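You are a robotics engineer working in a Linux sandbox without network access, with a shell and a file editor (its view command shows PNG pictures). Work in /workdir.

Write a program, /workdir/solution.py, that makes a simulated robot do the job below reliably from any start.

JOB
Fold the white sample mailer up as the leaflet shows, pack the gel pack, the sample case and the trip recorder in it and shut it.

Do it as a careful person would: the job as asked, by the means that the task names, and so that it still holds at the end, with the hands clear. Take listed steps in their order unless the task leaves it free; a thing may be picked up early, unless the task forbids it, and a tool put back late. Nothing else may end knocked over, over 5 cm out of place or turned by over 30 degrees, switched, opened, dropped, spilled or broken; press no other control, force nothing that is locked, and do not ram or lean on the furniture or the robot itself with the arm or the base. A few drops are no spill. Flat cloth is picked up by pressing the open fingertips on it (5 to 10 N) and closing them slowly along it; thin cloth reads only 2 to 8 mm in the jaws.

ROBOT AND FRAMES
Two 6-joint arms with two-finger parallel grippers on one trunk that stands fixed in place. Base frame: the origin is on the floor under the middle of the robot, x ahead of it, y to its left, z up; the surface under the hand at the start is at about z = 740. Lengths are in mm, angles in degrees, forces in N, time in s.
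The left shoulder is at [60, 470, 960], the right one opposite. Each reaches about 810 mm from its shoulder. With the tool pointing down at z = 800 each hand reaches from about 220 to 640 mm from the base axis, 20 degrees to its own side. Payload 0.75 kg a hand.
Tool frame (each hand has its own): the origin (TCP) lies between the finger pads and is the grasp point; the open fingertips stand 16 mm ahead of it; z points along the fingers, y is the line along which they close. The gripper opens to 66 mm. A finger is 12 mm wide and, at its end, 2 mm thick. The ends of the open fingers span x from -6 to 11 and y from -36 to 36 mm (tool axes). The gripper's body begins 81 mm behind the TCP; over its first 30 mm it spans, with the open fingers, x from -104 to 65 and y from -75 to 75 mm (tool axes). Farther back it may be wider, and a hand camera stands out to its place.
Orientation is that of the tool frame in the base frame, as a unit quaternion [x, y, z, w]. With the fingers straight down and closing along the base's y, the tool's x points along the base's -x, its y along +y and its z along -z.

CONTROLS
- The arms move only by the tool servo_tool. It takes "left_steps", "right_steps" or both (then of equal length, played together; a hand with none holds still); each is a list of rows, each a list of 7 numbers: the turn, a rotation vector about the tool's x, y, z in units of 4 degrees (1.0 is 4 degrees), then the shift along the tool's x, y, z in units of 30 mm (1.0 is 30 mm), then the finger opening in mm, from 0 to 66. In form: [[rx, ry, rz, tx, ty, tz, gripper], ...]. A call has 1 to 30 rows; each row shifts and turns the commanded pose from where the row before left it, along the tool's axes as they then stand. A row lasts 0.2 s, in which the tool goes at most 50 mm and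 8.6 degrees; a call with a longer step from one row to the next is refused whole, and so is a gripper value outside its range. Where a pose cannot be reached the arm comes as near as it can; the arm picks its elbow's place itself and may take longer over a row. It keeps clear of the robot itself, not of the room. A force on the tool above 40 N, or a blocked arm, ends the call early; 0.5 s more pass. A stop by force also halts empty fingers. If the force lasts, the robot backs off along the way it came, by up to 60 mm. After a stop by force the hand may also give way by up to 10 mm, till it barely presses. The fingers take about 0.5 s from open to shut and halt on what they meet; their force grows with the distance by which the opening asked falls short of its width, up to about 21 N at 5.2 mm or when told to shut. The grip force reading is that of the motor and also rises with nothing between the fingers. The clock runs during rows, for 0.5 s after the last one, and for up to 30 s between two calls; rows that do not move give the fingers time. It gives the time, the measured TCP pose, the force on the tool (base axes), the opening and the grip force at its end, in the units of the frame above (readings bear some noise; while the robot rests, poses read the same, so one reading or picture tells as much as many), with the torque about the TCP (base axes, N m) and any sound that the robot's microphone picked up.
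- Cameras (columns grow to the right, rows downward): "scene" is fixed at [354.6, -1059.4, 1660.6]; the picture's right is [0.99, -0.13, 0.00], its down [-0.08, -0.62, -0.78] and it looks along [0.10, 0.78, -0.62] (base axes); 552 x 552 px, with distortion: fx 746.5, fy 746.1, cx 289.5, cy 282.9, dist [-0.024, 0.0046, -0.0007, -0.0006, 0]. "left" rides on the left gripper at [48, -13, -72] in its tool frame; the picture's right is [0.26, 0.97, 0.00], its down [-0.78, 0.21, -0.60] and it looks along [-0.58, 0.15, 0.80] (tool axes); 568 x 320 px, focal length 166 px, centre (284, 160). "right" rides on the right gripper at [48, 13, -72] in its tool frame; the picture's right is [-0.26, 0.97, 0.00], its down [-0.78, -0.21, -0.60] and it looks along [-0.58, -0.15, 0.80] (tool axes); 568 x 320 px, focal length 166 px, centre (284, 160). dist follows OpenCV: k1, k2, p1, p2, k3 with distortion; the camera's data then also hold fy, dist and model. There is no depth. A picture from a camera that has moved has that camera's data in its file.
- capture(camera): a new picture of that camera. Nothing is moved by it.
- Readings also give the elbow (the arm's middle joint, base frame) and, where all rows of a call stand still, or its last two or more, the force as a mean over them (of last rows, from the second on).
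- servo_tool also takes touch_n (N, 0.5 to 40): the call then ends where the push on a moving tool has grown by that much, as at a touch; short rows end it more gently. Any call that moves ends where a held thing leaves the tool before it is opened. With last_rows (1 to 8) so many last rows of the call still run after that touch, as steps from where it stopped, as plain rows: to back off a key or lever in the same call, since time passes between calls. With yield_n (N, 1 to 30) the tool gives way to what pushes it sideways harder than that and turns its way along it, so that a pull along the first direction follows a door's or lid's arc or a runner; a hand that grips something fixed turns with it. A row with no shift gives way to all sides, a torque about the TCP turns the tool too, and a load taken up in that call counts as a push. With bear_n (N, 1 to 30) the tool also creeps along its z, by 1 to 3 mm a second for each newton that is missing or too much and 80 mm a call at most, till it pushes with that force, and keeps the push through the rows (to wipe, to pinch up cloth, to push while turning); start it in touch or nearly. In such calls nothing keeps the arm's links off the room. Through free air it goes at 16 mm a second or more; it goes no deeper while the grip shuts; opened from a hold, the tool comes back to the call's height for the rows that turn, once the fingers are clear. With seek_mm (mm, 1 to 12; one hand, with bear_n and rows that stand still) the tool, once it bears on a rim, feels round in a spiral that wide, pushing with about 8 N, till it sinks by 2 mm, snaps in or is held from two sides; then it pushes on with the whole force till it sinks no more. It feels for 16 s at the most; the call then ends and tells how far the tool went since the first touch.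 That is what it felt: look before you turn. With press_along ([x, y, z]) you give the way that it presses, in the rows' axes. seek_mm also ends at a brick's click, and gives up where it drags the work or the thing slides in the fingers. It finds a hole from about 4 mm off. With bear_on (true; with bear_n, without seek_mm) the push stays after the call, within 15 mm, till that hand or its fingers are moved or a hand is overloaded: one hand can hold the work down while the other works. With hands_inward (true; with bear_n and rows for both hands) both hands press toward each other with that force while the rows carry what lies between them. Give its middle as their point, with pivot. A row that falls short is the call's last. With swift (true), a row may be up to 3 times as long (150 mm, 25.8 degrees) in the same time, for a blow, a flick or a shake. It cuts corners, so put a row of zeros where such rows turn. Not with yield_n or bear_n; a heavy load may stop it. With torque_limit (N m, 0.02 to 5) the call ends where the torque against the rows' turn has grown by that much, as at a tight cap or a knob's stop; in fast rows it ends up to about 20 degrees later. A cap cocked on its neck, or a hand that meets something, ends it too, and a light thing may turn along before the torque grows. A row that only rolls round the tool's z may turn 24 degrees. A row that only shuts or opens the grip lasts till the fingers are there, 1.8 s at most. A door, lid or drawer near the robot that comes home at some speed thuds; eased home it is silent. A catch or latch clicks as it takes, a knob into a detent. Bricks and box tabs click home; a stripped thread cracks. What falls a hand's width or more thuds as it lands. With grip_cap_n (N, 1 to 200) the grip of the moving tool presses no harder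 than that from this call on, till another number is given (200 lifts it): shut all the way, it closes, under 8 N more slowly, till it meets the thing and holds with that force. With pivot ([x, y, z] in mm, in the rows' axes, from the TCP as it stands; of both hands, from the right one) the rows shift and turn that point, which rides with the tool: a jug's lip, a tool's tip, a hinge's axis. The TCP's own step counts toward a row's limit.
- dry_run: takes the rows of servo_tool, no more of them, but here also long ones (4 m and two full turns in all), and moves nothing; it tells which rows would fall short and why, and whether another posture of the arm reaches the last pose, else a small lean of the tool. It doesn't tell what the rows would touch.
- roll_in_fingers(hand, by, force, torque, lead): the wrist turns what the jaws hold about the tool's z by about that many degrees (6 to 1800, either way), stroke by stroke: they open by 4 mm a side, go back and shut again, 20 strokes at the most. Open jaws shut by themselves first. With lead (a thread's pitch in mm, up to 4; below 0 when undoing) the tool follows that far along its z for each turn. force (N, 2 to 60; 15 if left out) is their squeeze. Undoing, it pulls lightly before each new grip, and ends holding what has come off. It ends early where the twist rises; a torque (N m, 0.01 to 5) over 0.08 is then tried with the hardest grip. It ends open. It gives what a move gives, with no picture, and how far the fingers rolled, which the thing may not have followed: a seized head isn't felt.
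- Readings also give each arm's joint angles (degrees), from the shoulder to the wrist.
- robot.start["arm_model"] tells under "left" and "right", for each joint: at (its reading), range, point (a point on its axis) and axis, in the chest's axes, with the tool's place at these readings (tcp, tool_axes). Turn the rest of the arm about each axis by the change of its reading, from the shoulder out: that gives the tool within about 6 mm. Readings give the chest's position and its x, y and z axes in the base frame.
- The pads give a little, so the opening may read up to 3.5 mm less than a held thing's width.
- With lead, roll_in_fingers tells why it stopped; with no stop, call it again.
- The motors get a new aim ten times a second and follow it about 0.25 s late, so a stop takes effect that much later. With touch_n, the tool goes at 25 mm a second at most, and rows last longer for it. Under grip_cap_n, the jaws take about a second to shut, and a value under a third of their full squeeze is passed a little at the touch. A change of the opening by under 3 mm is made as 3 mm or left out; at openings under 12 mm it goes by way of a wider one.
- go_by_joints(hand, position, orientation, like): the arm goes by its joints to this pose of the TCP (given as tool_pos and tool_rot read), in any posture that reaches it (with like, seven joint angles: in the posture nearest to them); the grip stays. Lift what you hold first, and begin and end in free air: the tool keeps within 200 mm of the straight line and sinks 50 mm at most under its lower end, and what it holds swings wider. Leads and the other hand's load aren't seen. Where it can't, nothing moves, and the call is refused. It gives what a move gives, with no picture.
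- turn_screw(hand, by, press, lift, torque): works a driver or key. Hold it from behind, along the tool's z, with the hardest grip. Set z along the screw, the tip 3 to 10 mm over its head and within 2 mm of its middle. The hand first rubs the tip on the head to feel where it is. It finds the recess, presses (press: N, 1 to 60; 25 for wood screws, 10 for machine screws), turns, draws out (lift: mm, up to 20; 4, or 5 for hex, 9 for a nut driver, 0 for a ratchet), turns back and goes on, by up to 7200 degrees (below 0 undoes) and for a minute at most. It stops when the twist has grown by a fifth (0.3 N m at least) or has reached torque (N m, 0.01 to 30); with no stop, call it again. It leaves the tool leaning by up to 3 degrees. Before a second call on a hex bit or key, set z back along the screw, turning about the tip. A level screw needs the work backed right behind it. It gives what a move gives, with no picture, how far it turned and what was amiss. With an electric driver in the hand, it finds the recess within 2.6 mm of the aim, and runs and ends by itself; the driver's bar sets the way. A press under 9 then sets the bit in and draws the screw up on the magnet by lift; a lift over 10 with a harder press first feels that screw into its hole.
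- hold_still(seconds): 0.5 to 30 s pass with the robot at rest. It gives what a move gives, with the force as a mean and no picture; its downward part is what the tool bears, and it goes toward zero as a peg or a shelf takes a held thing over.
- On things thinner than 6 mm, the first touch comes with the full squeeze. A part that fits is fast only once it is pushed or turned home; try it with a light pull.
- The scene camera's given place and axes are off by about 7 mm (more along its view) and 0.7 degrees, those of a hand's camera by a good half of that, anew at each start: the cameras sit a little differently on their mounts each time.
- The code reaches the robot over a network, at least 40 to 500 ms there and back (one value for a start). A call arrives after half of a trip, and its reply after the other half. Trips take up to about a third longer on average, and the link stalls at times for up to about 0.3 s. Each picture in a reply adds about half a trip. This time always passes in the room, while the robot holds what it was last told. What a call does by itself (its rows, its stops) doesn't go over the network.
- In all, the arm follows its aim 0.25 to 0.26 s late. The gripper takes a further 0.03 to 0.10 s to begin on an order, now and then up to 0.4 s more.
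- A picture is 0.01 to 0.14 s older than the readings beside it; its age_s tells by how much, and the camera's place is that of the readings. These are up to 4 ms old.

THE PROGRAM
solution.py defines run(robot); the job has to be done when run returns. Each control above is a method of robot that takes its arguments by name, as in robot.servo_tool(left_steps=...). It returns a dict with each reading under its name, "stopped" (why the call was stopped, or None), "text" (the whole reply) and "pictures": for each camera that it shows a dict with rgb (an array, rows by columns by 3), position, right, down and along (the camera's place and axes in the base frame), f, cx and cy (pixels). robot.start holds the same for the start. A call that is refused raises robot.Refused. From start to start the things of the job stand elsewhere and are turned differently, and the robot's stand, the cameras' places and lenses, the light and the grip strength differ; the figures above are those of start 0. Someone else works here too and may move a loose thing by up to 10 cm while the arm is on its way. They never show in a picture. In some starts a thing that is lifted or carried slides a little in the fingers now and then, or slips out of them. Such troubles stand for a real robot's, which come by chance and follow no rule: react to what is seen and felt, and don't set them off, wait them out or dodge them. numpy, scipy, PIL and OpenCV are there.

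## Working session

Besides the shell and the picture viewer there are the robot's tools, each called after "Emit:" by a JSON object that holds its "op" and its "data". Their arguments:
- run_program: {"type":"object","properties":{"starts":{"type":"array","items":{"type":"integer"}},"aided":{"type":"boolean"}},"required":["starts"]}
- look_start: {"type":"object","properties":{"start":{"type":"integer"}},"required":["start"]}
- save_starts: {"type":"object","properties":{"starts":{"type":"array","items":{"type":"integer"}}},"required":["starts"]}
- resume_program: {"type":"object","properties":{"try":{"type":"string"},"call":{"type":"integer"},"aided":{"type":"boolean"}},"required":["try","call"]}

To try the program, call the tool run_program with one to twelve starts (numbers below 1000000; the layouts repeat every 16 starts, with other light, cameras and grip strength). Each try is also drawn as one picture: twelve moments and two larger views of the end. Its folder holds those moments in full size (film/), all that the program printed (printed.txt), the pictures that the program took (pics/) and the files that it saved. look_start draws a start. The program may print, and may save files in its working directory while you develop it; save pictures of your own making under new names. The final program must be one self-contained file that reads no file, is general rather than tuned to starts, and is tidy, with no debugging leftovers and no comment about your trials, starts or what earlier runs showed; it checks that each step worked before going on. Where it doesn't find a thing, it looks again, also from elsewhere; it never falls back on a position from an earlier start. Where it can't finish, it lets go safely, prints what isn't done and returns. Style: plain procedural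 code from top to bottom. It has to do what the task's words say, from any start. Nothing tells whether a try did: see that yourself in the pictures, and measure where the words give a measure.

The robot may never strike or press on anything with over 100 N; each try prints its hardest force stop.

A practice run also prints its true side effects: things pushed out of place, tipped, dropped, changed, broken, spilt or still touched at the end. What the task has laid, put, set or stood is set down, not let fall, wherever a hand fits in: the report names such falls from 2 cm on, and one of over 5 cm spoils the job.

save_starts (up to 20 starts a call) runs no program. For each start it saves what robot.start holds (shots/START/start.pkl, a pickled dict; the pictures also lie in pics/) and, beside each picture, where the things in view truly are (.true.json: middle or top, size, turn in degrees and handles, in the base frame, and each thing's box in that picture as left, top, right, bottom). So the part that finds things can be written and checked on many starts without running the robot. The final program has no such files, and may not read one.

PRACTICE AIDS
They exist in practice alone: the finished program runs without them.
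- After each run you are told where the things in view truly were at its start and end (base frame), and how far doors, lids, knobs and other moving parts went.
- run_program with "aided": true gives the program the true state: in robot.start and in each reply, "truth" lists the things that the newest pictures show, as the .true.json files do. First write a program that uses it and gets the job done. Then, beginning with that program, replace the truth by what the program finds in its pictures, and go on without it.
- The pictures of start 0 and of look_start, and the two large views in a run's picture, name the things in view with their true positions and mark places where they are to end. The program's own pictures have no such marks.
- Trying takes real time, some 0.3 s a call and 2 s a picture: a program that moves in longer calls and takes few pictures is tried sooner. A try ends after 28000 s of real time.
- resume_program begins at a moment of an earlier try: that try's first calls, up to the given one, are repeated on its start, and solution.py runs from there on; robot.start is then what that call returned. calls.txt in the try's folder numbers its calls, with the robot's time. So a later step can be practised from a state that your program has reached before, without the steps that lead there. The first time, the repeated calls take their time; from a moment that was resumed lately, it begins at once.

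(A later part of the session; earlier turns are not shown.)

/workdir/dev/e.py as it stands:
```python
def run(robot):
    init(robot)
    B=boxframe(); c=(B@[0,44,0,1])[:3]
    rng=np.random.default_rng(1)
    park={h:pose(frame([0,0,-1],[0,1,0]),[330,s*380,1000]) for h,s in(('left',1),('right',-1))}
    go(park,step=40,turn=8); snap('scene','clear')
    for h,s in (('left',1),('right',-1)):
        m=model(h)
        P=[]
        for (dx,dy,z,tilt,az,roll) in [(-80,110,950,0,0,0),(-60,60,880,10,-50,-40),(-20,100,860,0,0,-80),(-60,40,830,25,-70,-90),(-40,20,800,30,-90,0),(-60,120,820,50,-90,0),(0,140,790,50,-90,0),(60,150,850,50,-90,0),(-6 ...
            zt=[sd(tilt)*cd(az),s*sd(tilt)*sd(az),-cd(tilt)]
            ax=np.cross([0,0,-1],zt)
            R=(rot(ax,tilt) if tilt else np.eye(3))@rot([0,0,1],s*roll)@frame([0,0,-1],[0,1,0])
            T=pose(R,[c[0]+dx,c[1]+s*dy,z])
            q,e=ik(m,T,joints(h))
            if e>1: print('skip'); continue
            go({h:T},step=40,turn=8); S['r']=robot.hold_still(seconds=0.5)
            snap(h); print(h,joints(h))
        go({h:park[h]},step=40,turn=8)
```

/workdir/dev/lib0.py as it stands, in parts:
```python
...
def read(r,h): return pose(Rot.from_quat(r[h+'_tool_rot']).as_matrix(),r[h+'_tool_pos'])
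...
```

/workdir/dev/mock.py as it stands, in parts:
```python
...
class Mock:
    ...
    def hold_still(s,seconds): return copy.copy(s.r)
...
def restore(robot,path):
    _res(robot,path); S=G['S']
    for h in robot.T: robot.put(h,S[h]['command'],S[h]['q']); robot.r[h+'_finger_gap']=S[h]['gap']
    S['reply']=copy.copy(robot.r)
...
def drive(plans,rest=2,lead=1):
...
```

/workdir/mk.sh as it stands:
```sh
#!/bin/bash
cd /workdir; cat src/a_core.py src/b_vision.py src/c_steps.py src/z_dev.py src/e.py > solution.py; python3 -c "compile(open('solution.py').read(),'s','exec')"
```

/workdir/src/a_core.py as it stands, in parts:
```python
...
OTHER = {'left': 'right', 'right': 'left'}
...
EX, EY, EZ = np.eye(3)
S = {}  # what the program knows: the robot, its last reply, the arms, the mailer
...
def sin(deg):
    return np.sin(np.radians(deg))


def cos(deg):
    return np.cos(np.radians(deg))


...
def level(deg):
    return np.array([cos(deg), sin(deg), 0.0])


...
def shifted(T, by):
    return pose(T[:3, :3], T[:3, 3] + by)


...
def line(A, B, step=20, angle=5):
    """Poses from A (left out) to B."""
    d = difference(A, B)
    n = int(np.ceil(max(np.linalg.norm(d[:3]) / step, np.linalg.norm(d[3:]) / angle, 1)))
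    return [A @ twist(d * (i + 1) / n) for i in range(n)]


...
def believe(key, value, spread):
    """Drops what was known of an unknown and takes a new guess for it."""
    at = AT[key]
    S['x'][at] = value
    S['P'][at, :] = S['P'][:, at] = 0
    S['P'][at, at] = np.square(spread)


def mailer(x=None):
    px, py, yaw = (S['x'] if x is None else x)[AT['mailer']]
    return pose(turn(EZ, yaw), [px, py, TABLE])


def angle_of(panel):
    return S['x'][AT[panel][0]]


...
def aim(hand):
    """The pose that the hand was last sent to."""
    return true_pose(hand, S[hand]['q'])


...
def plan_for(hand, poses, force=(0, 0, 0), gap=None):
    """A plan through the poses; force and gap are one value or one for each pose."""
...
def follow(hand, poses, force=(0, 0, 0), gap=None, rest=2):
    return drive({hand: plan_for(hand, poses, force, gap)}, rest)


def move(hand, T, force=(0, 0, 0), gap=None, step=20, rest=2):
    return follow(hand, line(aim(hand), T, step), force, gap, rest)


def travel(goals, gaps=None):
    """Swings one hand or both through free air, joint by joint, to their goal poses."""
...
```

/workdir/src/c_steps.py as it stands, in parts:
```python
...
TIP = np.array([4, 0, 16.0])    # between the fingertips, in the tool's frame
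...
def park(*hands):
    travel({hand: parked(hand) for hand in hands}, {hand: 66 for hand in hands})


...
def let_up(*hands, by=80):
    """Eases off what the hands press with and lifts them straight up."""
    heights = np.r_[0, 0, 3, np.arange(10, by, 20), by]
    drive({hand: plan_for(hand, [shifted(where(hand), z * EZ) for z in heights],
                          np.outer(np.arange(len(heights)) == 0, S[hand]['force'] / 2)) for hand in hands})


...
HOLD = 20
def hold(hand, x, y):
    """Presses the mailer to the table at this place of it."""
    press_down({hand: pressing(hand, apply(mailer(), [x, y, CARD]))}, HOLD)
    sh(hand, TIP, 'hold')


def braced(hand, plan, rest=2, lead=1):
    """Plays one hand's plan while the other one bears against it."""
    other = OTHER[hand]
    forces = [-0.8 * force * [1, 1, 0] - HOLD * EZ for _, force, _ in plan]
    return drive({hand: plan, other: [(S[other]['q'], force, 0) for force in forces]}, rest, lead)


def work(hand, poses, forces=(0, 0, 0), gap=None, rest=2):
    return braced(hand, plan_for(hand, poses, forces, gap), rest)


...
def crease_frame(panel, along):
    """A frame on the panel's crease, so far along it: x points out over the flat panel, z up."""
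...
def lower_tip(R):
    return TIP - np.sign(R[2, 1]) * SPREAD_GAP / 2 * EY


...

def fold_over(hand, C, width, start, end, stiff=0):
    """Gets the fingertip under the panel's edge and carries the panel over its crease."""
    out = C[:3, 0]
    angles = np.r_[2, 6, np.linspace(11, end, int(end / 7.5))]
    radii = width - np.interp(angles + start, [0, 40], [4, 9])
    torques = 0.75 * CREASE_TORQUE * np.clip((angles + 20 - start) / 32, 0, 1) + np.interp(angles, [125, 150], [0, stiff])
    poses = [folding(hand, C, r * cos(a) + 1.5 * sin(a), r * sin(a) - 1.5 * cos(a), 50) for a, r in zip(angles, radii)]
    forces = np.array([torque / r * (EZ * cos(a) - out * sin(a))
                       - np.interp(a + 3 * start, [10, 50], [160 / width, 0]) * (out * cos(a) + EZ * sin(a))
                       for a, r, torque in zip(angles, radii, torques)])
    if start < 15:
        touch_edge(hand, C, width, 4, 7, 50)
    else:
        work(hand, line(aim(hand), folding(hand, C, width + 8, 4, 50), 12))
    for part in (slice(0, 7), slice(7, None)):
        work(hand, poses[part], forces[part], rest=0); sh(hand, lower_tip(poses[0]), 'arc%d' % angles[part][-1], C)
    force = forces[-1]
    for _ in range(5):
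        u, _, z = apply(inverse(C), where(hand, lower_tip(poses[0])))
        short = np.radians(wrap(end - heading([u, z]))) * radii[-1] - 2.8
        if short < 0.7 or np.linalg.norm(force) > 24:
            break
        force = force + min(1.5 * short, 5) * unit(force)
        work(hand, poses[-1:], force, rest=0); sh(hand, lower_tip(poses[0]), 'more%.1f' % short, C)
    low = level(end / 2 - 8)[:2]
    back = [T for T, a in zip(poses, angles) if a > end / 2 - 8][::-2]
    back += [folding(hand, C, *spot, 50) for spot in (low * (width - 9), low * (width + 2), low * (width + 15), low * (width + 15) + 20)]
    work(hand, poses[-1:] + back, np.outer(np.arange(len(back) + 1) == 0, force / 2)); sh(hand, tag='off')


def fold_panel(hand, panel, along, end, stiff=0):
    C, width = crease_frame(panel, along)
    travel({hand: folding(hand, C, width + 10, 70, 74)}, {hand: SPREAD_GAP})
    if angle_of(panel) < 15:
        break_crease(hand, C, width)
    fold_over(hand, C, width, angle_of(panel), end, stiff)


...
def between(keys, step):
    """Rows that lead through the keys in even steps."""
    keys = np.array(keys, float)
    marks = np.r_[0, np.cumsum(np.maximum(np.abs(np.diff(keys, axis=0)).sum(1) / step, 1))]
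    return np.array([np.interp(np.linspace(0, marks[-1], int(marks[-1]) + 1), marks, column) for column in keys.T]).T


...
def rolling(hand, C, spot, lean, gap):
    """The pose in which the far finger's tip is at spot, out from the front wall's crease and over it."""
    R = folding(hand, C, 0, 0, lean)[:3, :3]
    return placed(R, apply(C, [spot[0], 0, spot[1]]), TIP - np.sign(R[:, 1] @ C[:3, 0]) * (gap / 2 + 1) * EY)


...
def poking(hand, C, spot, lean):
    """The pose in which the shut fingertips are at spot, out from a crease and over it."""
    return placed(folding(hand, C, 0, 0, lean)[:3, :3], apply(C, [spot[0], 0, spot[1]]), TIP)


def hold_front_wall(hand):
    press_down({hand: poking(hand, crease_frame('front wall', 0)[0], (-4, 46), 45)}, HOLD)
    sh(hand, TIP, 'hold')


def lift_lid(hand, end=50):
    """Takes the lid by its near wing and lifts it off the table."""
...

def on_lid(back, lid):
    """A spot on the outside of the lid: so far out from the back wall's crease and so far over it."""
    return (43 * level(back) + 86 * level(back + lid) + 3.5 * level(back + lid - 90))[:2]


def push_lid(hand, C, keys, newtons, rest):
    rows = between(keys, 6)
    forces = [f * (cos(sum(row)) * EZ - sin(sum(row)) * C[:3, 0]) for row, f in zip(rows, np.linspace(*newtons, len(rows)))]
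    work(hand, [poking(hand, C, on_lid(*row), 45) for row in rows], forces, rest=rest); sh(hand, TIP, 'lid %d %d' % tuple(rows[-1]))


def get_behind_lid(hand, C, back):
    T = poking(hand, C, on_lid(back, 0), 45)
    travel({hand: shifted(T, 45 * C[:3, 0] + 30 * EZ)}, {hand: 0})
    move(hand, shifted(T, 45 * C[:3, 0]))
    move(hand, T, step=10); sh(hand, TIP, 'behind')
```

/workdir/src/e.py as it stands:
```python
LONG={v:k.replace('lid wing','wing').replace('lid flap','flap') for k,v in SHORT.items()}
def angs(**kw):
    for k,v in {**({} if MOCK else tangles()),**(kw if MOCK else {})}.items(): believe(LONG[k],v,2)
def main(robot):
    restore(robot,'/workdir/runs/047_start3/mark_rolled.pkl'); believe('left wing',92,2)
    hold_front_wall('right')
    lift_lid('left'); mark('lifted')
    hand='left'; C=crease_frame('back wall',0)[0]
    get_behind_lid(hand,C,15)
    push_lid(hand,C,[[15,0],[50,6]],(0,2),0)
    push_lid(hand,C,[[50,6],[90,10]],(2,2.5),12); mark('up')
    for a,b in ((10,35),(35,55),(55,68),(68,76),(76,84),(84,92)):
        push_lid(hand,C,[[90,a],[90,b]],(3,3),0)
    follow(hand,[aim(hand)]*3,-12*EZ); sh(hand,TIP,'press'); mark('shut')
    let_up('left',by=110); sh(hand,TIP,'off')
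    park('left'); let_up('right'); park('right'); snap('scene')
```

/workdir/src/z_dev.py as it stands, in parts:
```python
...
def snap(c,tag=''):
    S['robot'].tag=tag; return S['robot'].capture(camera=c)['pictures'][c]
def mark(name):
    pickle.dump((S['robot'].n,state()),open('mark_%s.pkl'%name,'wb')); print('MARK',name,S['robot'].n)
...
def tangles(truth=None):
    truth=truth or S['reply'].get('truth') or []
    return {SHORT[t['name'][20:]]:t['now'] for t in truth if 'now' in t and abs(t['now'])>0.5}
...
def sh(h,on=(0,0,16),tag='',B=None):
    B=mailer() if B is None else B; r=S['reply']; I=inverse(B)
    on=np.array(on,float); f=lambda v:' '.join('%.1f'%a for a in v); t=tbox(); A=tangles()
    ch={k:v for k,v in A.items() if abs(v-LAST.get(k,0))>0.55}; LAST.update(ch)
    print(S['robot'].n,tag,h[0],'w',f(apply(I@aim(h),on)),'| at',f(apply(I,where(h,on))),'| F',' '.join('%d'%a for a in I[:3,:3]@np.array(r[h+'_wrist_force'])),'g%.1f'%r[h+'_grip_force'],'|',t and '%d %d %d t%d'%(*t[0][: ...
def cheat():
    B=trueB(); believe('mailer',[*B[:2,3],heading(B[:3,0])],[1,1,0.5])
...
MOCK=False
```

Emit:
{"op": "resume_program", "data": {"try": "047_start3", "call": 214, "aided": true}}

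```text
start 3: the program ran to its end; ended at 632 s after 25 calls; force stops 1, the hardest at 40 N; side effects: none; picture: runs/049_start3/film.png
truly, at the start (base frame, mm): white sample mailer middle [391.0, -35.0, 741.0], turned -17.0 degrees; gel pack middle [458.0, 293.0, 751.0], turned -65.0 degrees; white sample mailer inside top [391.0, -33.0, 743.0], turned -17.0 degrees; sample case middle [498.0, -301.0, 752.0], turned 46.0 degrees; trip recorder middle [362.0, -284.0, 749.0], turned -139.0 degrees; white sample mailer left back ear middle [305.0, 72.0, 741.0], turned to 0.0 degrees (shut 90.0, open 0.0); white sample mailer inner wall middle [354.0, -157.0, 741.0], turned to 0.0 degrees (shut 90.0, open 0.0); white sample mailer left lid wing middle [337.0, 142.0, 741.0], turned to 0.0 degrees (shut 90.0, open 0.0); white sample mailer wall top middle [361.0, -134.0, 741.0], turned to -0.0 degrees (shut 90.0, open 0.0); white sample mailer back wall middle [413.0, 40.0, 741.0], turned to -0.0 degrees (shut 90.0, open 0.0); white sample mailer front wall middle [368.0, -110.0, 741.0], turned to -0.0 degrees (shut 90.0, open 0.0); white sample mailer lid middle [434.0, 110.0, 741.0], turned to -0.0 degrees (shut 90.0, open 0.0); white sample mailer left side middle [282.0, -2.0, 741.0], turned to 0.0 degrees (shut 90.0, open 0.0); white sample mailer right front ear middle [476.0, -144.0, 741.0], turned to -0.0 degrees (shut 90.0, open 0.0); white sample mailer lid flap middle [454.0, 176.0, 741.0], turned to 0.0 degrees (shut 90.0, open 0.0); white sample mailer left front ear middle [259.0, -79.0, 741.0], turned to -0.0 degrees (shut 90.0, open 0.0)
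truly, at the end (base frame, mm): white sample mailer middle [436.0, -64.0, 741.0], turned 0.0 degrees; gel pack middle [458.0, 293.0, 751.0], turned -65.0 degrees; white sample mailer inside top [436.0, -62.0, 743.0], turned 0.0 degrees; sample case middle [498.0, -301.0, 752.0], turned 46.0 degrees; trip recorder middle [362.0, -284.0, 749.0], turned -139.0 degrees; white sample mailer wall top middle [436.0, -118.0, 784.0], turned to 94.5 degrees (shut 90.0, open 0.0); white sample mailer front wall middle [436.0, -121.0, 763.0], turned to 89.4 degrees (shut 90.0, open 0.0); white sample mailer inner wall middle [436.0, -114.0, 763.0], turned to 84.5 degrees (shut 90.0, open 0.0); white sample mailer left side middle [344.0, -64.0, 763.0], turned to 89.7 degrees (shut 90.0, open 0.0); white sample mailer left lid wing middle [350.0, 9.0, 829.0], turned to 92.1 degrees (shut 90.0, open 0.0); white sample mailer lid middle [436.0, 24.0, 826.0], turned to 37.2 degrees (shut 90.0, open 0.0); white sample mailer lid flap middle [436.0, 10.0, 877.0], turned to 91.4 degrees (shut 90.0, open 0.0); white sample mailer left back ear middle [369.0, -9.0, 763.0], turned to 86.4 degrees (shut 90.0, open 0.0); white sample mailer right side middle [528.0, -64.0, 763.0], turned to 89.7 degrees (shut 90.0, open 0.0); white sample mailer back wall middle [436.0, 7.0, 758.0], turned to 49.1 degrees (shut 90.0, open 0.0); white sample mailer right back ear middle [503.0, -9.0, 763.0], turned to 86.4 degrees (shut 90.0, open 0.0)
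truly, parts that move: white sample mailer left back ear turns from 90 (shut) to 0 (open) degrees: 0 at the start, 0 to 109.8 on the way, 86.4 at the end; white sample mailer inner wall turns from 90 (shut) to 0 (open) degrees: 0 at the start, 0 to 105.1 on the way, 84.5 at the end; white sample mailer left lid wing turns from 90 (shut) to 0 (open) degrees: 0 at the start, 0 to 92.9 on the way, 92.1 at the end; white sample mailer wall top turns from 90 (shut) to 0 (open) degrees: -0 at the start, -0 to 94.5 on the way, 94.5 at the end; white sample mailer back wall turns from 90 (shut) to 0 (open) degrees: -0 at the start, -0 to 91.5 on the way, 49.1 at the end; white sample mailer front wall turns from 90 (shut) to 0 (open) degrees: -0 at the start, -0 to 90.6 on the way, 89.4 at the end; white sample mailer lid turns from 90 (shut) to 0 (open) degrees: -0 at the start, -0 to 69.5 on the way, 37.2 at the end; white sample mailer left side turns from 90 (shut) to 0 (open) degrees: 0 at the start, 0 to 89.7 on the way, 89.7 at the end
216 hold r w -0.0 -52.6 47.5 | at -2.8 -53.6 45.3 | F -6 -2 20 g20.6 | 425 -51 1 t0 top=93.0 front=89.5 inner=86.1 sR=89.7 sL=89.7 beR=83.6 beL=80.5 wR=91.6 wL=92.0
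   miss left [ 3.8  0.7  3.3  0.4  0.9 -0. ]
219 grip l w -86.4 150.0 17.5 | at -86.9 151.5 15.2 | F 1 0 0 g25.2 | 425 -51 1 t0 front=90.5 flap=91.0
220 raised l w -86.4 104.4 83.3 | at -85.1 108.2 79.2 | F 2 -3 1 g25.4 | 427 -53 1 t0 wL=92.9 beL=85.2 lid=11.3 back=39.6 beR=85.2
222 off l w -84.9 144.1 109.6 | at -85.8 145.4 103.7 | F 3 -2 -1 g0.1 | 427 -53 1 t0 wL=92.1 lid=6.3 beL=84.3 back=14.4
MARK lifted 222
   miss left [ 1.6  3.2  2.4 -0.1  0.3 -0.5]
225 behind l w -0.0 182.1 31.5 | at 2.9 191.3 27.4 | F -4 6 1 g19.4 | 429 -54 0 t0 lid=5.6 back=11.3
226 lid 50 6 l w -0.0 135.2 103.8 | at 2.2 137.1 102.0 | F 0 1 -6 g19.9 | 429 -54 0 t0 lid=18.6 back=39.8
227 lid 90 10 l w 0.0 45.1 129.8 | at -3.8 41.9 125.6 | F 0 0 -1 g19.7 | 429 -54 0 t0 lid=16.1 back=85.6 beL=89.2
MARK up 227
228 lid 90 35 l w -0.0 10.1 117.0 | at -1.6 11.2 111.3 | F -7 11 4 g19.8 | 429 -54 0 t0 lid=32.8 back=90.6 beL=90.1
229 lid 90 55 l w -0.0 -11.8 96.7 | at -1.4 -10.6 90.7 | F -7 10 5 g19.7 | 429 -54 0 t0 lid=54.7 beR=90.1
230 lid 90 68 l w -0.0 -21.8 80.0 | at -1.7 -19.2 74.2 | F -8 11 6 g19.7 | 429 -54 1 t0 lid=68.5
231 lid 90 76 l w -0.0 -26.0 68.7 | at 0.8 -25.6 74.1 | F -13 17 15 g19.2 | 430 -55 0 t3 top=93.8 flap=95.2 lid=69.5 beL=91.0 beR=91.2
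232 lid 90 84 l w -0.0 -28.6 57.0 | at 3.4 -30.7 75.1 | F -13 18 22 g20.1 | 433 -57 0 t5 beL=98.1 beR=98.3
233 STOP stopped in row 2 (left hand): the force on the tool passed its limit at 40 N (the readings are from after the stop); the commanded pose is now the measured one
233 lid 90 92 l w 4.2 -35.1 77.4 | at 4.2 -35.1 77.4 | F -2 2 3 g19.6 | 435 -58 0 t8 lid=68.8 front=89.7 inner=85.5 back=91.5 beL=109.8 beR=109.9
234 press l w 4.2 -35.1 77.4 | at 5.7 -30.8 72.4 | F -3 6 11 g19.4 | 436 -64 0 t0 top=94.5 flap=93.9 lid=69.5 inner=84.5 back=90.8 beL=95.5 beR=95.7
MARK shut 234
235 off l w 5.7 -30.8 182.4 | at 6.6 -29.2 176.5 | F 7 -7 -1 g18.9 | 436 -64 0 t0 flap=91.4 lid=37.2 beR=86.4 back=49.1 beL=86.4
```

View /workdir/runs/049_start3/film.png

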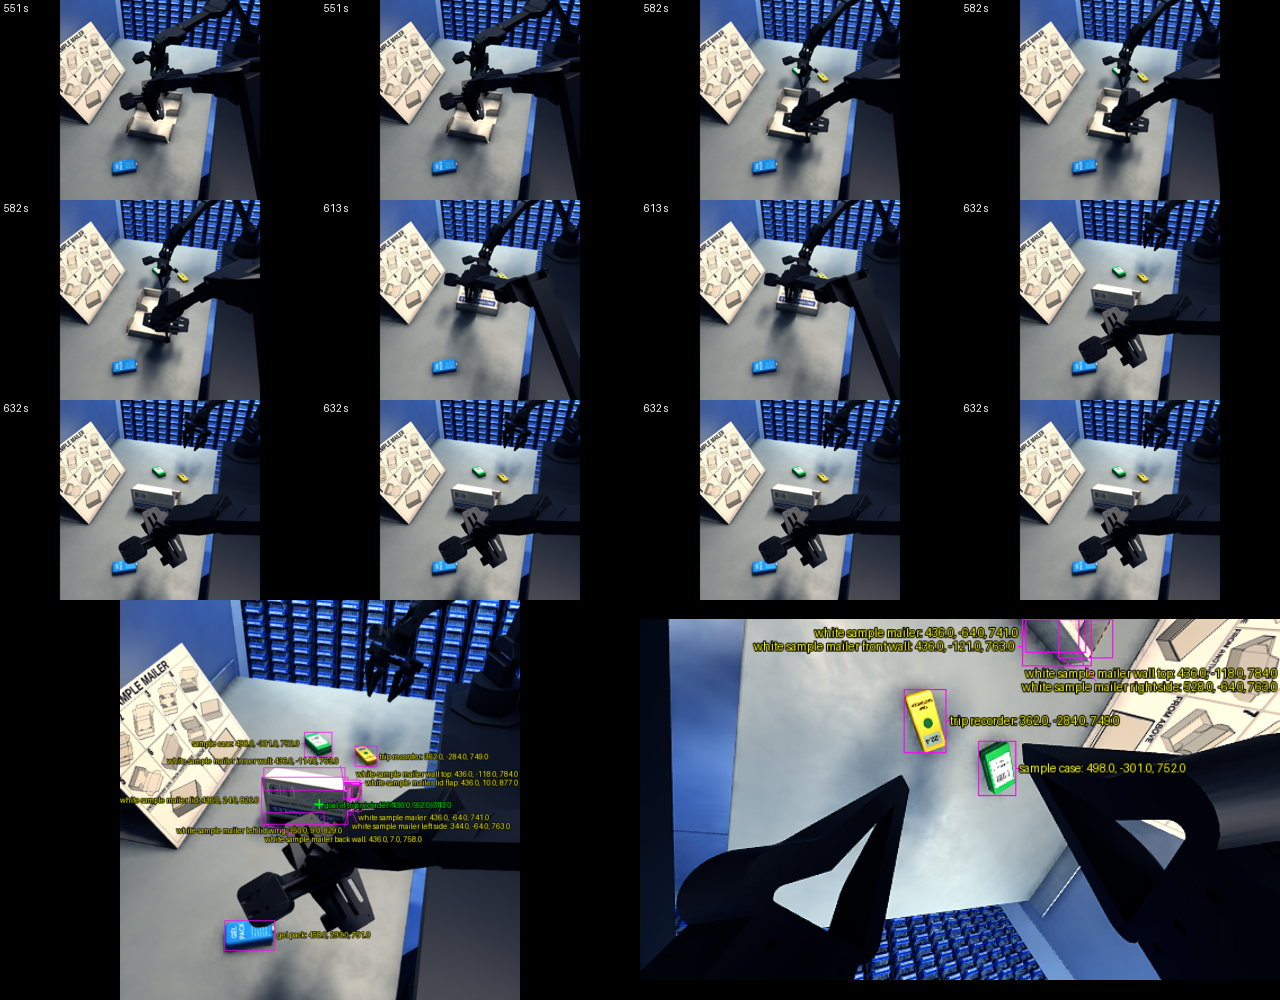

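```bash
cd /workdir; ls runs/049_start3 runs/049_start3/film runs/049_start3/pics | head -60; ls v | head -80
```

```text
runs/049_start3:
calls.txt
film
film.png
log.pkl
mark_lifted.pkl
mark_shut.pkl
mark_up.pkl
pics
printed.txt
rec.pkl
solution.py

runs/049_start3/film:
00_551s.png
01_551s.png
02_582s.png
03_582s.png
04_582s.png
05_613s.png
06_613s.png
07_632s.png
08_632s.png
09_632s.png
10_632s.png
11_632s.png

runs/049_start3/pics:
295_scene.json
295_scene.png
a.png
m0.png
m1.png
m2.png
m3.png
```

```bash
cd /workdir; ls -la --time-style=full-iso runs/049_start3 runs/048_start3 runs/047_start3 | grep -E "solution|film.png|printed|runs"; tail -5 runs/049_start3/calls.txt; python3 - <<'E'
s=open('src/c_steps.py').read()
s=s.replace('''def braced(''','''def wait(seconds):
    S['reply'] = S['robot'].hold_still(seconds=seconds)


def braced(''',1)
s=s.replace('''    low = level(end / 2 - 8)[:2]
''','''    if dwell:
        wait(dwell); sh(hand, lower_tip(poses[0]), 'held', C)
    low = level(end / 2 - 8)[:2]
''')
s=s.replace("def fold_over(hand, C, width, start, end, stiff=0):","def fold_over(hand, C, width, start, end, stiff=0, dwell=0):")
s=s.replace("fold_over(hand, C, width, angle_of(panel), end, stiff)","fold_over(hand, C, width, angle_of(panel), end, stiff, 6)")
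open('src/c_steps.py','w').write(s)
s=open('src/e.py').read()
i=s.index('def main')
s=s[:i]+'''def main(robot):
    restore(robot,'/workdir/runs/047_start3/mark_rolled.pkl'); believe('left wing',92,2); believe('flap',91,2)
    hold('right',-10,125); fold_panel('left','flap',10,172); park('left'); let_up('right'); mark('flap2')
    cheat()
    hold_front_wall('right')
    lift_lid('left'); mark('lifted')
    hand='left'; C=crease_frame('back wall',0)[0]
    get_behind_lid(hand,C,15)
    push_lid(hand,C,[[15,0],[50,6]],(0,2),0)
    push_lid(hand,C,[[50,6],[90,10]],(2,2.5),12); mark('up')
    for a,b in (((90,10),(88,40)),((88,40),(85,62)),((85,62),(85,72)),((85,72),(85,80)),((85,80),(88,86)),((88,86),(90,92))):
        push_lid(hand,C,[a,b],(3,3),0)
        if abs(S['reply']['left_wrist_force'][2])>15: break
    follow(hand,[aim(hand)]*3,-12*EZ); sh(hand,TIP,'press'); wait(6); sh(hand,TIP,'held'); mark('shut')
    let_up('left',by=110); sh(hand,TIP,'off')
    park('left'); let_up('right'); park('right'); snap('scene')
'''
open('src/e.py','w').write(s)
E
./mk.sh; python3 dev/mock.py 3 2>&1 | tail -30
```

```text
runs/047_start3:
-rw-r--r--  1 agent agent 862370 1970-01-01 00:00:00.000000000 +0000 film.png
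-rw-r--r--  1 agent agent   1615 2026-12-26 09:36:51.902306619 +0000 printed.txt
-rw-r--r--  1 agent agent  52527 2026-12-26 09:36:01.070872629 +0000 solution.py
runs/048_start3:
-rw-r--r--  1 agent agent 1278371 1970-01-01 00:00:00.000000000 +0000 film.png
-rw-r--r--  1 agent agent    2196 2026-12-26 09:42:26.850320747 +0000 printed.txt
-rw-r--r--  1 agent agent   52694 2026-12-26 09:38:34.847183978 +0000 solution.py
runs/049_start3:
-rw-r--r--  1 agent agent 985844 1970-01-01 00:00:00.000000000 +0000 film.png
-rw-r--r--  1 agent agent   2127 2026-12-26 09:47:24.554333304 +0000 printed.txt
-rw-r--r--  1 agent agent  54803 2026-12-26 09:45:47.053252866 +0000 solution.py
235 621.9 s servo_tool
236 625.8 s servo_tool
237 628.4 s servo_tool
238 631.6 s servo_tool
239 631.6 s capture
   !! call 220 braced hands 20 low 34 leaflet 516 platform 153
   !! call 222 braced hands 20 low 34 leaflet 516 platform 153
MARK flap2 224
MARK lifted 232
MARK up 237
   !! call 242 braced hands 24 low 55 leaflet 501 platform 181
   !! call 243 braced hands 20 low 53 leaflet 501 platform 181
   !! call 244 follow hands 20 low 53 leaflet 501 platform 181
MARK shut 245
   !! call 247 travel hands 20 low 55 leaflet 501 platform 85
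time 84 calls 33
```

Emit:
{"op": "resume_program", "data": {"try": "047_start3", "call": 214, "aided": true}}

```text
start 3: the program ran to its end; ended at 672 s after 36 calls; force stops 0; side effects: mailer roll is still touched; picture: runs/050_start3/film.png
truly, at the start (base frame, mm): white sample mailer middle [391.0, -35.0, 741.0], turned -17.0 degrees; gel pack middle [458.0, 293.0, 751.0], turned -65.0 degrees; white sample mailer inside top [391.0, -33.0, 743.0], turned -17.0 degrees; sample case middle [498.0, -301.0, 752.0], turned 46.0 degrees; trip recorder middle [362.0, -284.0, 749.0], turned -139.0 degrees; white sample mailer left back ear middle [305.0, 72.0, 741.0], turned to 0.0 degrees (shut 90.0, open 0.0); white sample mailer inner wall middle [354.0, -157.0, 741.0], turned to 0.0 degrees (shut 90.0, open 0.0); white sample mailer left lid wing middle [337.0, 142.0, 741.0], turned to 0.0 degrees (shut 90.0, open 0.0); white sample mailer wall top middle [361.0, -134.0, 741.0], turned to -0.0 degrees (shut 90.0, open 0.0); white sample mailer back wall middle [413.0, 40.0, 741.0], turned to -0.0 degrees (shut 90.0, open 0.0); white sample mailer front wall middle [368.0, -110.0, 741.0], turned to -0.0 degrees (shut 90.0, open 0.0); white sample mailer lid middle [434.0, 110.0, 741.0], turned to -0.0 degrees (shut 90.0, open 0.0); white sample mailer left side middle [282.0, -2.0, 741.0], turned to 0.0 degrees (shut 90.0, open 0.0); white sample mailer right front ear middle [476.0, -144.0, 741.0], turned to -0.0 degrees (shut 90.0, open 0.0); white sample mailer lid flap middle [454.0, 176.0, 741.0], turned to 0.0 degrees (shut 90.0, open 0.0); white sample mailer left front ear middle [259.0, -79.0, 741.0], turned to -0.0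 degrees (shut 90.0, open 0.0)
truly, at the end (base frame, mm): white sample mailer middle [333.0, -310.0, 825.0], turned -48.0 degrees; gel pack middle [458.0, 293.0, 751.0], turned -65.0 degrees; white sample mailer inside top [335.0, -309.0, 825.0], turned -48.0 degrees; sample case middle [498.0, -301.0, 752.0], turned 46.0 degrees; trip recorder middle [362.0, -284.0, 749.0], turned -139.0 degrees; white sample mailer wall top middle [321.0, -322.0, 892.0], turned to 93.1 degrees (shut 90.0, open 0.0); white sample mailer front wall middle [309.0, -332.0, 877.0], turned to 89.3 degrees (shut 90.0, open 0.0); white sample mailer inner wall middle [313.0, -329.0, 872.0], turned to 86.0 degrees (shut 90.0, open 0.0); white sample mailer lid flap middle [421.0, -230.0, 895.0], turned to 102.6 degrees (shut 90.0, open 0.0); white sample mailer right side middle [405.0, -369.0, 842.0], turned to 89.7 degrees (shut 90.0, open 0.0); white sample mailer left side middle [281.0, -234.0, 843.0], turned to 89.7 degrees (shut 90.0, open 0.0); white sample mailer lid middle [416.0, -235.0, 845.0], turned to 52.5 degrees (shut 90.0, open 0.0); white sample mailer right back ear middle [421.0, -322.0, 810.0], turned to 86.1 degrees (shut 90.0, open 0.0); white sample mailer back wall middle [382.0, -265.0, 795.0], turned to 46.7 degrees (shut 90.0, open 0.0); white sample mailer right lid wing middle [465.0, -307.0, 854.0], turned to 91.5 degrees (shut 90.0, open 0.0); white sample mailer left back ear middle [330.0, -222.0, 810.0], turned to 86.1 degrees (shut 90.0, open 0.0)
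truly, parts that move: white sample mailer left back ear turns from 90 (shut) to 0 (open) degrees: 0 at the start, 0 to 90.1 on the way, 86.1 at the end; white sample mailer inner wall turns from 90 (shut) to 0 (open) degrees: 0 at the start, 0 to 86.2 on the way, 86 at the end; white sample mailer left lid wing turns from 90 (shut) to 0 (open) degrees: 0 at the start, 0 to 0 on the way, 0 at the end; white sample mailer wall top turns from 90 (shut) to 0 (open) degrees: -0 at the start, -0 to 93.1 on the way, 93.1 at the end; white sample mailer back wall turns from 90 (shut) to 0 (open) degrees: -0 at the start, -0.2 to 90.6 on the way, 46.7 at the end; white sample mailer front wall turns from 90 (shut) to 0 (open) degrees: -0 at the start, -0 to 90.6 on the way, 89.3 at the end; white sample mailer lid turns from 90 (shut) to 0 (open) degrees: -0 at the start, -0 to 94.1 on the way, 52.5 at the end; white sample mailer left side turns from 90 (shut) to 0 (open) degrees: 0 at the start, 0 to 89.7 on the way, 89.7 at the end
   miss right [ 0.2 -4.1  4.1  0.9 -0.2 -0.2]
216 hold r w -9.3 126.5 4.1 | at -11.1 126.3 2.2 | F -4 -6 20 g20.2 | 425 -51 1 t0 beL=80.5 flap=91.0 beR=83.6 wR=91.6 sL=89.7 sR=89.7 inner=86.1 top=92.9 front=89.3
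   miss left [ 2.4  1.8  4.7 -0.6  0.7  0.1]
219 arc41 l w 19.6 0.0 15.4 | at 22.0 1.0 11.2 | F 1 0 -7 g0.1 | 425 -51 1 t0 flap=94.6
220 arc172 l w -24.4 0.0 4.9 | at -25.5 5.7 5.0 | F 13 15 25 g0.1 | 425 -51 1 t0 flap=172.0
221 held l w -24.4 0.0 4.9 | at -25.7 5.4 5.0 | F 12 13 24 g0.0 | 425 -51 1 t0 
222 off l w 14.0 222.1 78.3 | at 13.6 223.8 74.7 | F 0 0 -2 g0.1 | 425 -52 1 t0 flap=102.8
MARK flap2 224
   miss right [ 1.  -4.5  3.1  0.1  0.5  0.5]
226 hold r w -0.0 -52.6 47.5 | at -1.8 -52.9 45.1 | F -1 0 18 g19.6 | 425 -52 1 t0 front=89.9
229 grip l w -86.4 150.0 17.5 | at -86.7 151.6 15.7 | F -1 0 0 g24.9 | 425 -52 1 t0 
230 raised l w -86.4 104.4 83.3 | at -85.1 109.4 80.2 | F -3 8 0 g24.7 | 427 -53 1 t1 front=90.6 beL=84.6 lid=14.5 back=35.9 beR=84.6
232 off l w -84.9 144.1 109.6 | at -84.4 147.3 105.6 | F -1 2 -2 g0.0 | 427 -53 1 t0 lid=6.3 back=12.5
MARK lifted 232
235 behind l w -0.0 182.1 31.5 | at 3.1 190.3 28.4 | F -4 5 0 g19.9 | 428 -54 0 t0 back=11.8
236 lid 50 6 l w -0.0 135.2 103.8 | at 2.4 138.1 102.5 | F 1 1 -6 g19.1 | 428 -54 0 t0 lid=19.3 back=39.2
237 lid 90 10 l w 0.0 45.1 129.8 | at -4.0 43.8 125.5 | F -2 1 0 g19.3 | 428 -54 0 t0 lid=16.7 back=84.9 beL=89.2 beR=89.2
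MARK up 237
238 lid 88 40 l w -0.0 7.9 114.4 | at -1.5 8.3 109.8 | F -8 10 3 g19.8 | 428 -54 0 t0 lid=35.3 back=90.6 beR=90.1 beL=90.1
239 lid 85 62 l w -0.0 -9.9 94.1 | at -2.1 -9.7 89.8 | F -7 9 5 g19.4 | 427 -54 0 t0 lid=55.2
240 lid 85 72 l w -0.0 -17.4 81.2 | at -2.4 -16.8 75.9 | F -8 8 4 g19.4 | 427 -54 0 t0 lid=66.8
241 lid 85 80 l w -0.0 -21.8 70.0 | at -2.3 -20.6 63.5 | F -6 7 5 g19.7 | 427 -54 0 t0 lid=76.8
242 lid 88 86 l w -0.0 -27.1 56.9 | at -1.7 -23.3 47.9 | F -8 9 5 g19.4 | 427 -54 0 t0 lid=88.9
243 lid 90 92 l w -0.0 -29.5 45.0 | at 0.4 -27.3 40.9 | F -8 7 7 g20.0 | 427 -54 0 t0 lid=93.7
244 press l w -0.0 -29.5 45.0 | at 0.5 -27.3 40.3 | F -2 3 11 g19.9 | 427 -54 0 t0 
245 held l w -0.0 -29.5 45.0 | at 0.5 -27.2 40.2 | F 5 -6 9 g19.6 | 427 -54 0 t0 flap=104.7
MARK shut 245
246 off l w 0.5 -27.2 150.2 | at 1.3 -23.8 140.1 | F 5 -5 -2 g19.8 | 427 -54 0 t0 flap=102.7 lid=55.6 beR=86.6 back=51.5 beL=86.6
```

```bash
cd /workdir; python3 - <<'E'
from PIL import Image
im=Image.open('runs/050_start3/film.png'); im.crop((0,600,1280,1000)).save('v/t.png')
E
cat runs/050_start3/calls.txt | tail -8; cat dev/frc.py
```

```text
243 650.9 s servo_tool
244 652.4 s servo_tool
245 659.0 s hold_still
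246 661.8 s servo_tool
247 665.7 s servo_tool
248 668.4 s servo_tool
249 671.8 s servo_tool
250 671.8 s capture
import sys,pickle
exec(open('/workdir/solution.py').read())
run_,hand=sys.argv[1],sys.argv[2]; calls=list(map(int,sys.argv[3:]))
REC,st=pickle.load(open(glob.glob('/workdir/runs/%s_*/rec.pkl'%run_)[0],'rb')); S.update(st)
for r in REC:
    if r['n'] in calls:
        S['reply']=r['r']; q=read_joints(hand); qc=backward(hand,r['cmd'][hand],q)[0]
        J=forward(hand,q)[1]; d=qc-q-DROOP
        print(r['n'],'dq',np.array2string(d,precision=2),'reading',r['r'][hand+'_wrist_force'],r['r'][hand+'_torque'],'g',r['r'][hand+'_grip_force'])
        A=np.degrees(J[:3].T)/STIFFNESS[:,None]
        W=1/FRICTION
        print('    F(no friction)',np.linalg.lstsq(A*W[:,None],d*W,rcond=None)[0],' deg per N', np.array2string(A.T,precision=2).replace('\n',''))
```

View /workdir/v/t.png

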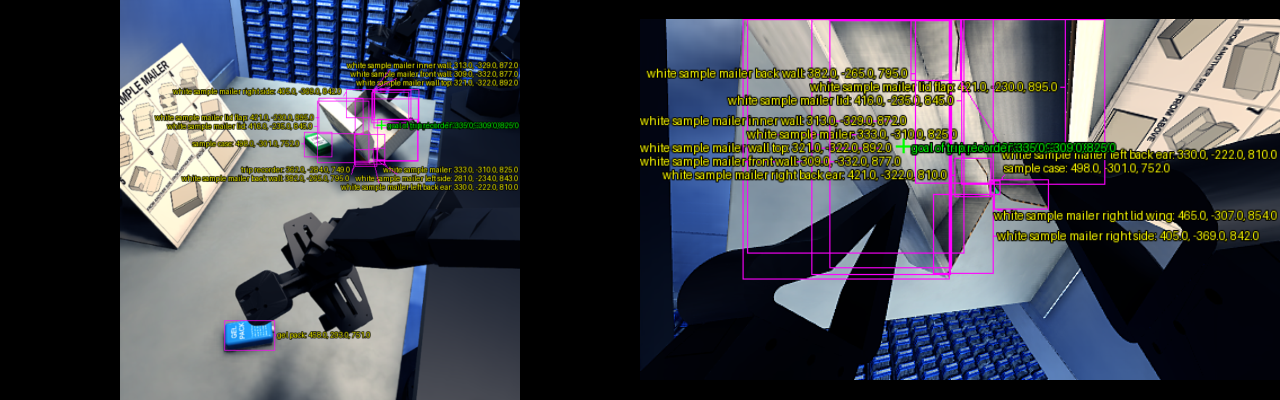

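```bash
cd /workdir
python3 - <<'E'
s=open('src/c_steps.py').read()
i=s.index('def on_lid')
s=s[:i]+'''def on_lid(back, lid, along):
    """A spot on the outside of the lid: so far out from the back wall's crease and so far over it."""
    return (43 * level(back) + along * level(back + lid) + 2.5 * level(back + lid - 90))[:2]


def on_flap(lid, flap, along):
    """A spot on the outside of the flap: so far out from the front wall's crease and so far over it."""
    u, z, _ = 43 * EY + 103 * level(90 + lid) + along * level(90 + lid + flap) + 2.5 * level(lid + flap)
    return -113.2 - u, z


def push_lid(hand, keys, newtons, rest=0):
    """Plans the far fingertip's way on the lid. Keys: back wall, lid, the spot's place, lean, gap."""
    C, rows = crease_frame('back wall', 0)[0], between(keys, 7)
    forces = [f * (cos(sum(row[:2])) * EZ - sin(sum(row[:2])) * C[:3, 0]) for row, f in zip(rows, np.linspace(*newtons, len(rows)))]
    return plan_for(hand, [rolling(hand, C, on_lid(*row[:3]), *row[3:]) for row in rows], forces, rows[:, 4])


def get_behind_lid(hand, back, lid, along, lean):
    C = crease_frame('back wall', 0)[0]
    T = rolling(hand, C, on_lid(back, lid, along), lean, 0)
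    travel({hand: shifted(T, 55 * C[:3, 0] + 30 * EZ)}, {hand: 0})
    follow(hand, line(aim(hand), shifted(T, 55 * C[:3, 0])) + line(shifted(T, 55 * C[:3, 0]), T, 10)); sh(hand, TIP, 'behind')


def against(hand, plan, down, rest=0, extra=0):
    """Plays one hand's plan while the other one pushes back."""
    other = OTHER[hand]
    return drive({hand: plan, other: [(S[other]['q'], -force * [1, 1, 0] - down * EZ + extra, S[other]['gap']) for _, force, _ in plan]}, rest)
'''
open('src/c_steps.py','w').write(s)
s=open('src/e.py').read()
i=s.index('def main')
s=s[:i]+'''def main(robot):
    restore(robot,'/workdir/runs/047_start3/mark_rolled.pkl'); believe('left wing',92,2); believe('flap',91,2)
    hold('right',-10,115); hand='left'; C=crease_frame('flap',10)[0]
    sp=lambda a:(27*level(a)+3*level(a+90))[:2]
    travel({hand:poking(hand,C,(-12,70),60)},{hand:0}); move(hand,poking(hand,C,(-12,27),70))
    for e in (45,30,20,10):
        work(hand,[poking(hand,C,sp(a),85) for a in np.linspace(100,e,10)],rest=10); sh(hand,TIP,'unbend')
        work(hand,[poking(hand,C,sp(a),85) for a in np.linspace(e,100,6)]); sh(hand,TIP,'rest')
        if tangles()['flap']<60 or MOCK: break
    let_up('left'); park('left'); let_up('right'); cheat()
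    hold('right',0,-10)
    lift_lid('left')
    get_behind_lid(hand,15,0,86,45)
    braced(hand,push_lid(hand,[[15,0,86,45,0],[50,6,86,45,0],[90,10,86,45,0]],(0,2.5))); wait(6); sh(hand,TIP,'up')
    braced(hand,push_lid(hand,[[90,10,86,45,0],[45,0,86,45,0]],(0,0))); move(hand,shifted(aim(hand),50*mailer()[:3,1])); sh(hand,TIP,'off')
    park('left'); let_up('right'); park('right'); cheat(); mark('open')
    shut()
def shut():
    hand,other='left','right'; Cf=crease_frame('front wall',0)[0]; Y=mailer()[:3,1]
    travel({other:poking(other,Cf,(25,70),40)},{other:0}); move(other,poking(other,Cf,(12,34),40)); move(other,poking(other,Cf,(2.5,34),40),step=4); sh(other,TIP,'brace')
    get_behind_lid(hand,45,0,54,25)
    for a,b,f in (([45,0,54,25,0],[70,12,54,35,10],(0,2.5)),([70,12,54,35,10],[90,30,54,45,35],(2.5,3.5)),([90,30,54,45,35],[90,64,54,55,59],(3.5,5))):
        against(hand,push_lid(hand,[a,b],f),0); sh(hand,TIP,'lid')
    P=lambda f,d:{hand:[(S[hand]['q'],-f*Y-d*EZ,S[hand]['gap'])]*3,other:[(S[other]['q'],f*Y,0)]*3}
    low=TIP-np.sign(aim(hand)[2,1])*59/2*EY
    drive(P(10,4)); sh(hand,low,'clamp'); sh(other,TIP,'clamp')
    drive(P(0,4)); sh(hand,low,'eased'); mark('straddle')
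    follow(other,line(aim(other),poking(other,Cf,(30,40),40))+[poking(other,Cf,p,40) for p in ((32,60),(25,75),on_flap(64,35,23))]); sh(other,TIP,'ready')
    def go(keys,down):
        rows=between(keys,4)
        F=[np.clip((f-52)/38,0,1.15)*260/23*(-sin(90+l+f)*Y+cos(90+l+f)*EZ*0.3)-down*EZ for l,f in rows]
        against(other,plan_for(other,[poking(other,Cf,on_flap(l,f,23),40) for l,f in rows],F),3); sh(other,TIP,'flap %d %d'%tuple(rows[-1])); sh(hand,low,'   ')
    go([[64,35],[64,60]],0); go([[64,60],[64,78]],0); go([[64,78],[65,92]],0); go([[65,92],[69,98]],1); go([[69,98],[70,105]],3); mark('over')
    go([[70,105],[76,103]],4)
'''
open('src/e.py','w').write(s)
E
./mk.sh; python3 dev/mock.py 3 2>&1 | tail -30
```

```text
   !! call 218 follow hands 17 low 37 leaflet 498 platform 154
   !! call 219 braced hands 1 low 37 leaflet 494 platform 154
   !! call 220 braced hands 1 low 37 leaflet 494 platform 154
   !! call 221 let_up hands 1 low 37 leaflet 492 platform 154
   !! call 229 braced hands 3 low 45 leaflet 461 platform 81
   !! call 230 braced hands 3 low 48 leaflet 461 platform 82
   !! call 234 braced hands 18 low 40 leaflet 502 platform 159
   !! call 236 braced hands 18 low 48 leaflet 476 platform 159
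MARK open 240
MARK straddle 250
MARK over 256
time 105 calls 42
```

```bash
cd /workdir; python3 - <<'E'
s=open('src/e.py').read()
s=s.replace("    hold('right',-10,115); hand","    global HOLD; HOLD=8\n    hold_front_wall('right'); hand")
s=s.replace("""    let_up('left'); park('left'); let_up('right'); cheat()
    hold('right',0,-10)
""","""    let_up('left'); cheat()
""")
open('src/e.py','w').write(s)
E
./mk.sh; python3 dev/mock.py 3 2>&1 | tail -30
```

```text
MARK open 236
MARK straddle 246
MARK over 252
time 92 calls 38
```

Emit:
{"op": "resume_program", "data": {"try": "047_start3", "call": 214, "aided": true}}

```text
start 3: the program ran to its end; ended at 661 s after 30 calls; force stops 0; side effects: mailer front is still touched; picture: runs/051_start3/film.png
truly, at the start (base frame, mm): white sample mailer middle [391.0, -35.0, 741.0], turned -17.0 degrees; gel pack middle [458.0, 293.0, 751.0], turned -65.0 degrees; white sample mailer inside top [391.0, -33.0, 743.0], turned -17.0 degrees; sample case middle [498.0, -301.0, 752.0], turned 46.0 degrees; trip recorder middle [362.0, -284.0, 749.0], turned -139.0 degrees; white sample mailer left back ear middle [305.0, 72.0, 741.0], turned to 0.0 degrees (shut 90.0, open 0.0); white sample mailer inner wall middle [354.0, -157.0, 741.0], turned to 0.0 degrees (shut 90.0, open 0.0); white sample mailer left lid wing middle [337.0, 142.0, 741.0], turned to 0.0 degrees (shut 90.0, open 0.0); white sample mailer wall top middle [361.0, -134.0, 741.0], turned to -0.0 degrees (shut 90.0, open 0.0); white sample mailer back wall middle [413.0, 40.0, 741.0], turned to -0.0 degrees (shut 90.0, open 0.0); white sample mailer front wall middle [368.0, -110.0, 741.0], turned to -0.0 degrees (shut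 90.0, open 0.0); white sample mailer lid middle [434.0, 110.0, 741.0], turned to -0.0 degrees (shut 90.0, open 0.0); white sample mailer left side middle [282.0, -2.0, 741.0], turned to 0.0 degrees (shut 90.0, open 0.0); white sample mailer right front ear middle [476.0, -144.0, 741.0], turned to -0.0 degrees (shut 90.0, open 0.0); white sample mailer lid flap middle [454.0, 176.0, 741.0], turned to 0.0 degrees (shut 90.0, open 0.0); white sample mailer left front ear middle [259.0, -79.0, 741.0], turned to -0.0 degrees (shut 90.0, open 0.0)
truly, at the end (base frame, mm): white sample mailer middle [428.0, -191.0, 749.0], turned -1.0 degrees; gel pack middle [458.0, 293.0, 751.0], turned -65.0 degrees; sample case middle [498.0, -301.0, 752.0], turned 46.0 degrees; trip recorder middle [361.0, -287.0, 749.0], turned -137.0 degrees; white sample mailer front wall middle [426.0, -245.0, 777.0], turned to 89.3 degrees (shut 90.0, open 0.0); white sample mailer inner wall middle [426.0, -238.0, 776.0], turned to 86.3 degrees (shut 90.0, open 0.0); white sample mailer wall top middle [426.0, -239.0, 798.0], turned to 92.8 degrees (shut 90.0, open 0.0); white sample mailer back wall middle [429.0, -114.0, 742.0], turned to 7.7 degrees (shut 90.0, open 0.0); white sample mailer left back ear middle [361.0, -131.0, 763.0], turned to 82.9 degrees (shut 90.0, open 0.0); white sample mailer right back ear middle [496.0, -135.0, 763.0], turned to 83.5 degrees (shut 90.0, open 0.0); white sample mailer lid middle [431.0, -41.0, 747.0], turned to 5.8 degrees (shut 90.0, open 0.0); white sample mailer left side middle [336.0, -187.0, 770.0], turned to 89.5 degrees (shut 90.0, open 0.0); white sample mailer left lid wing middle [344.0, -38.0, 763.0], turned to 91.6 degrees (shut 90.0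, open 0.0); white sample mailer right lid wing middle [518.0, -42.0, 763.0], turned to 91.5 degrees (shut 90.0, open 0.0); white sample mailer lid flap middle [432.0, 17.0, 769.0], turned to 60.9 degrees (shut 90.0, open 0.0); mailer leaflet middle [777.0, -69.0, 873.0], turned -89.0 degrees
truly, parts that move: white sample mailer left back ear turns from 90 (shut) to 0 (open) degrees: 0 at the start, 0 to 82.9 on the way, 82.9 at the end; white sample mailer inner wall turns from 90 (shut) to 0 (open) degrees: 0 at the start, 0 to 86.3 on the way, 86.3 at the end; white sample mailer left lid wing turns from 90 (shut) to 0 (open) degrees: 0 at the start, 0 to 91.6 on the way, 91.6 at the end; white sample mailer wall top turns from 90 (shut) to 0 (open) degrees: -0 at the start, -0 to 92.9 on the way, 92.8 at the end; white sample mailer back wall turns from 90 (shut) to 0 (open) degrees: -0 at the start, -0 to 27.8 on the way, 7.7 at the end; white sample mailer front wall turns from 90 (shut) to 0 (open) degrees: -0 at the start, -0 to 90.6 on the way, 89.3 at the end; white sample mailer lid turns from 90 (shut) to 0 (open) degrees: -0 at the start, -0.3 to 19.2 on the way, 5.8 at the end; white sample mailer left side turns from 90 (shut) to 0 (open) degrees: 0 at the start, 0 to 89.7 on the way, 89.5 at the end
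216 hold r w -0.0 -52.6 47.5 | at -1.5 -53.1 46.2 | F -4 -2 8 g20.2 | 425 -51 1 t0 top=92.9 front=89.4 inner=86.1 sR=89.7 sL=89.7 beR=83.6 beL=80.5 wR=91.6 flap=91.0
   miss left [ 2.3  3.8  5.  -0.6  1.  -0.3]
219 unbend l w 10.0 219.7 22.7 | at 7.2 216.5 19.5 | F 2 -3 -1 g19.4 | 425 -51 1 t0 flap=44.6
220 rest l w 10.0 195.1 27.6 | at 9.4 196.7 24.4 | F -4 3 0 g19.5 | 425 -51 1 t0 flap=70.7
221 unbend l w 10.0 224.6 17.6 | at 5.6 222.2 15.0 | F -2 0 0 g19.8 | 425 -51 1 t0 flap=28.5
222 rest l w 10.0 195.1 27.6 | at 9.8 196.9 24.8 | F 1 0 0 g19.3 | 425 -51 1 t0 flap=57.9
226 grip l w -86.4 150.0 17.5 | at -86.3 151.2 17.3 | F -1 2 0 g25.0 | 426 -51 1 t0 
227 raised l w -86.4 104.4 83.3 | at -85.6 106.8 81.5 | F 0 0 0 g24.7 | 429 -55 2 t4 front=90.6 beL=82.8 lid=19.2 back=27.8
229 off l w -84.9 144.1 109.6 | at -84.3 146.3 107.1 | F 2 -2 0 g0.1 | 428 -55 1 t1 front=89.3 lid=6.9 back=8.5
231 behind l w -0.0 182.6 31.8 | at -0.7 181.9 31.6 | F 0 0 -1 g19.6 | 429 -68 2 t0 flap=59.9
233 up l w 0.0 44.8 128.9 | at -4.2 43.1 126.4 | F -2 2 -1 g20.0 | 427 -172 2 t15 back=17.3 lid=13.1
235 off l w -0.0 200.3 90.2 | at -0.9 201.1 88.2 | F 2 0 -3 g19.9 | 427 -196 -2 t0 back=7.7 lid=5.8 flap=60.9
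MARK open 238
241 brace r w -0.0 -59.1 35.5 | at 0.7 -57.7 35.6 | F 2 0 -2 g20.1 | 427 -195 -2 t2 
243 behind l w -0.0 127.4 67.4 | at -0.6 128.7 64.3 | F -6 4 1 g19.8 | 427 -195 -2 t2 
244 lid l w -0.0 84.7 90.1 | at -7.4 80.1 88.0 | F -7 7 2 g0.1 | 428 -191 -1 t7 
EXC Trouble('the left hand does not reach [ 433. -140.  831.]') [('main', 1220), ('shut', 1226), ('push_lid', 1125), ('plan_for', 369)]
```

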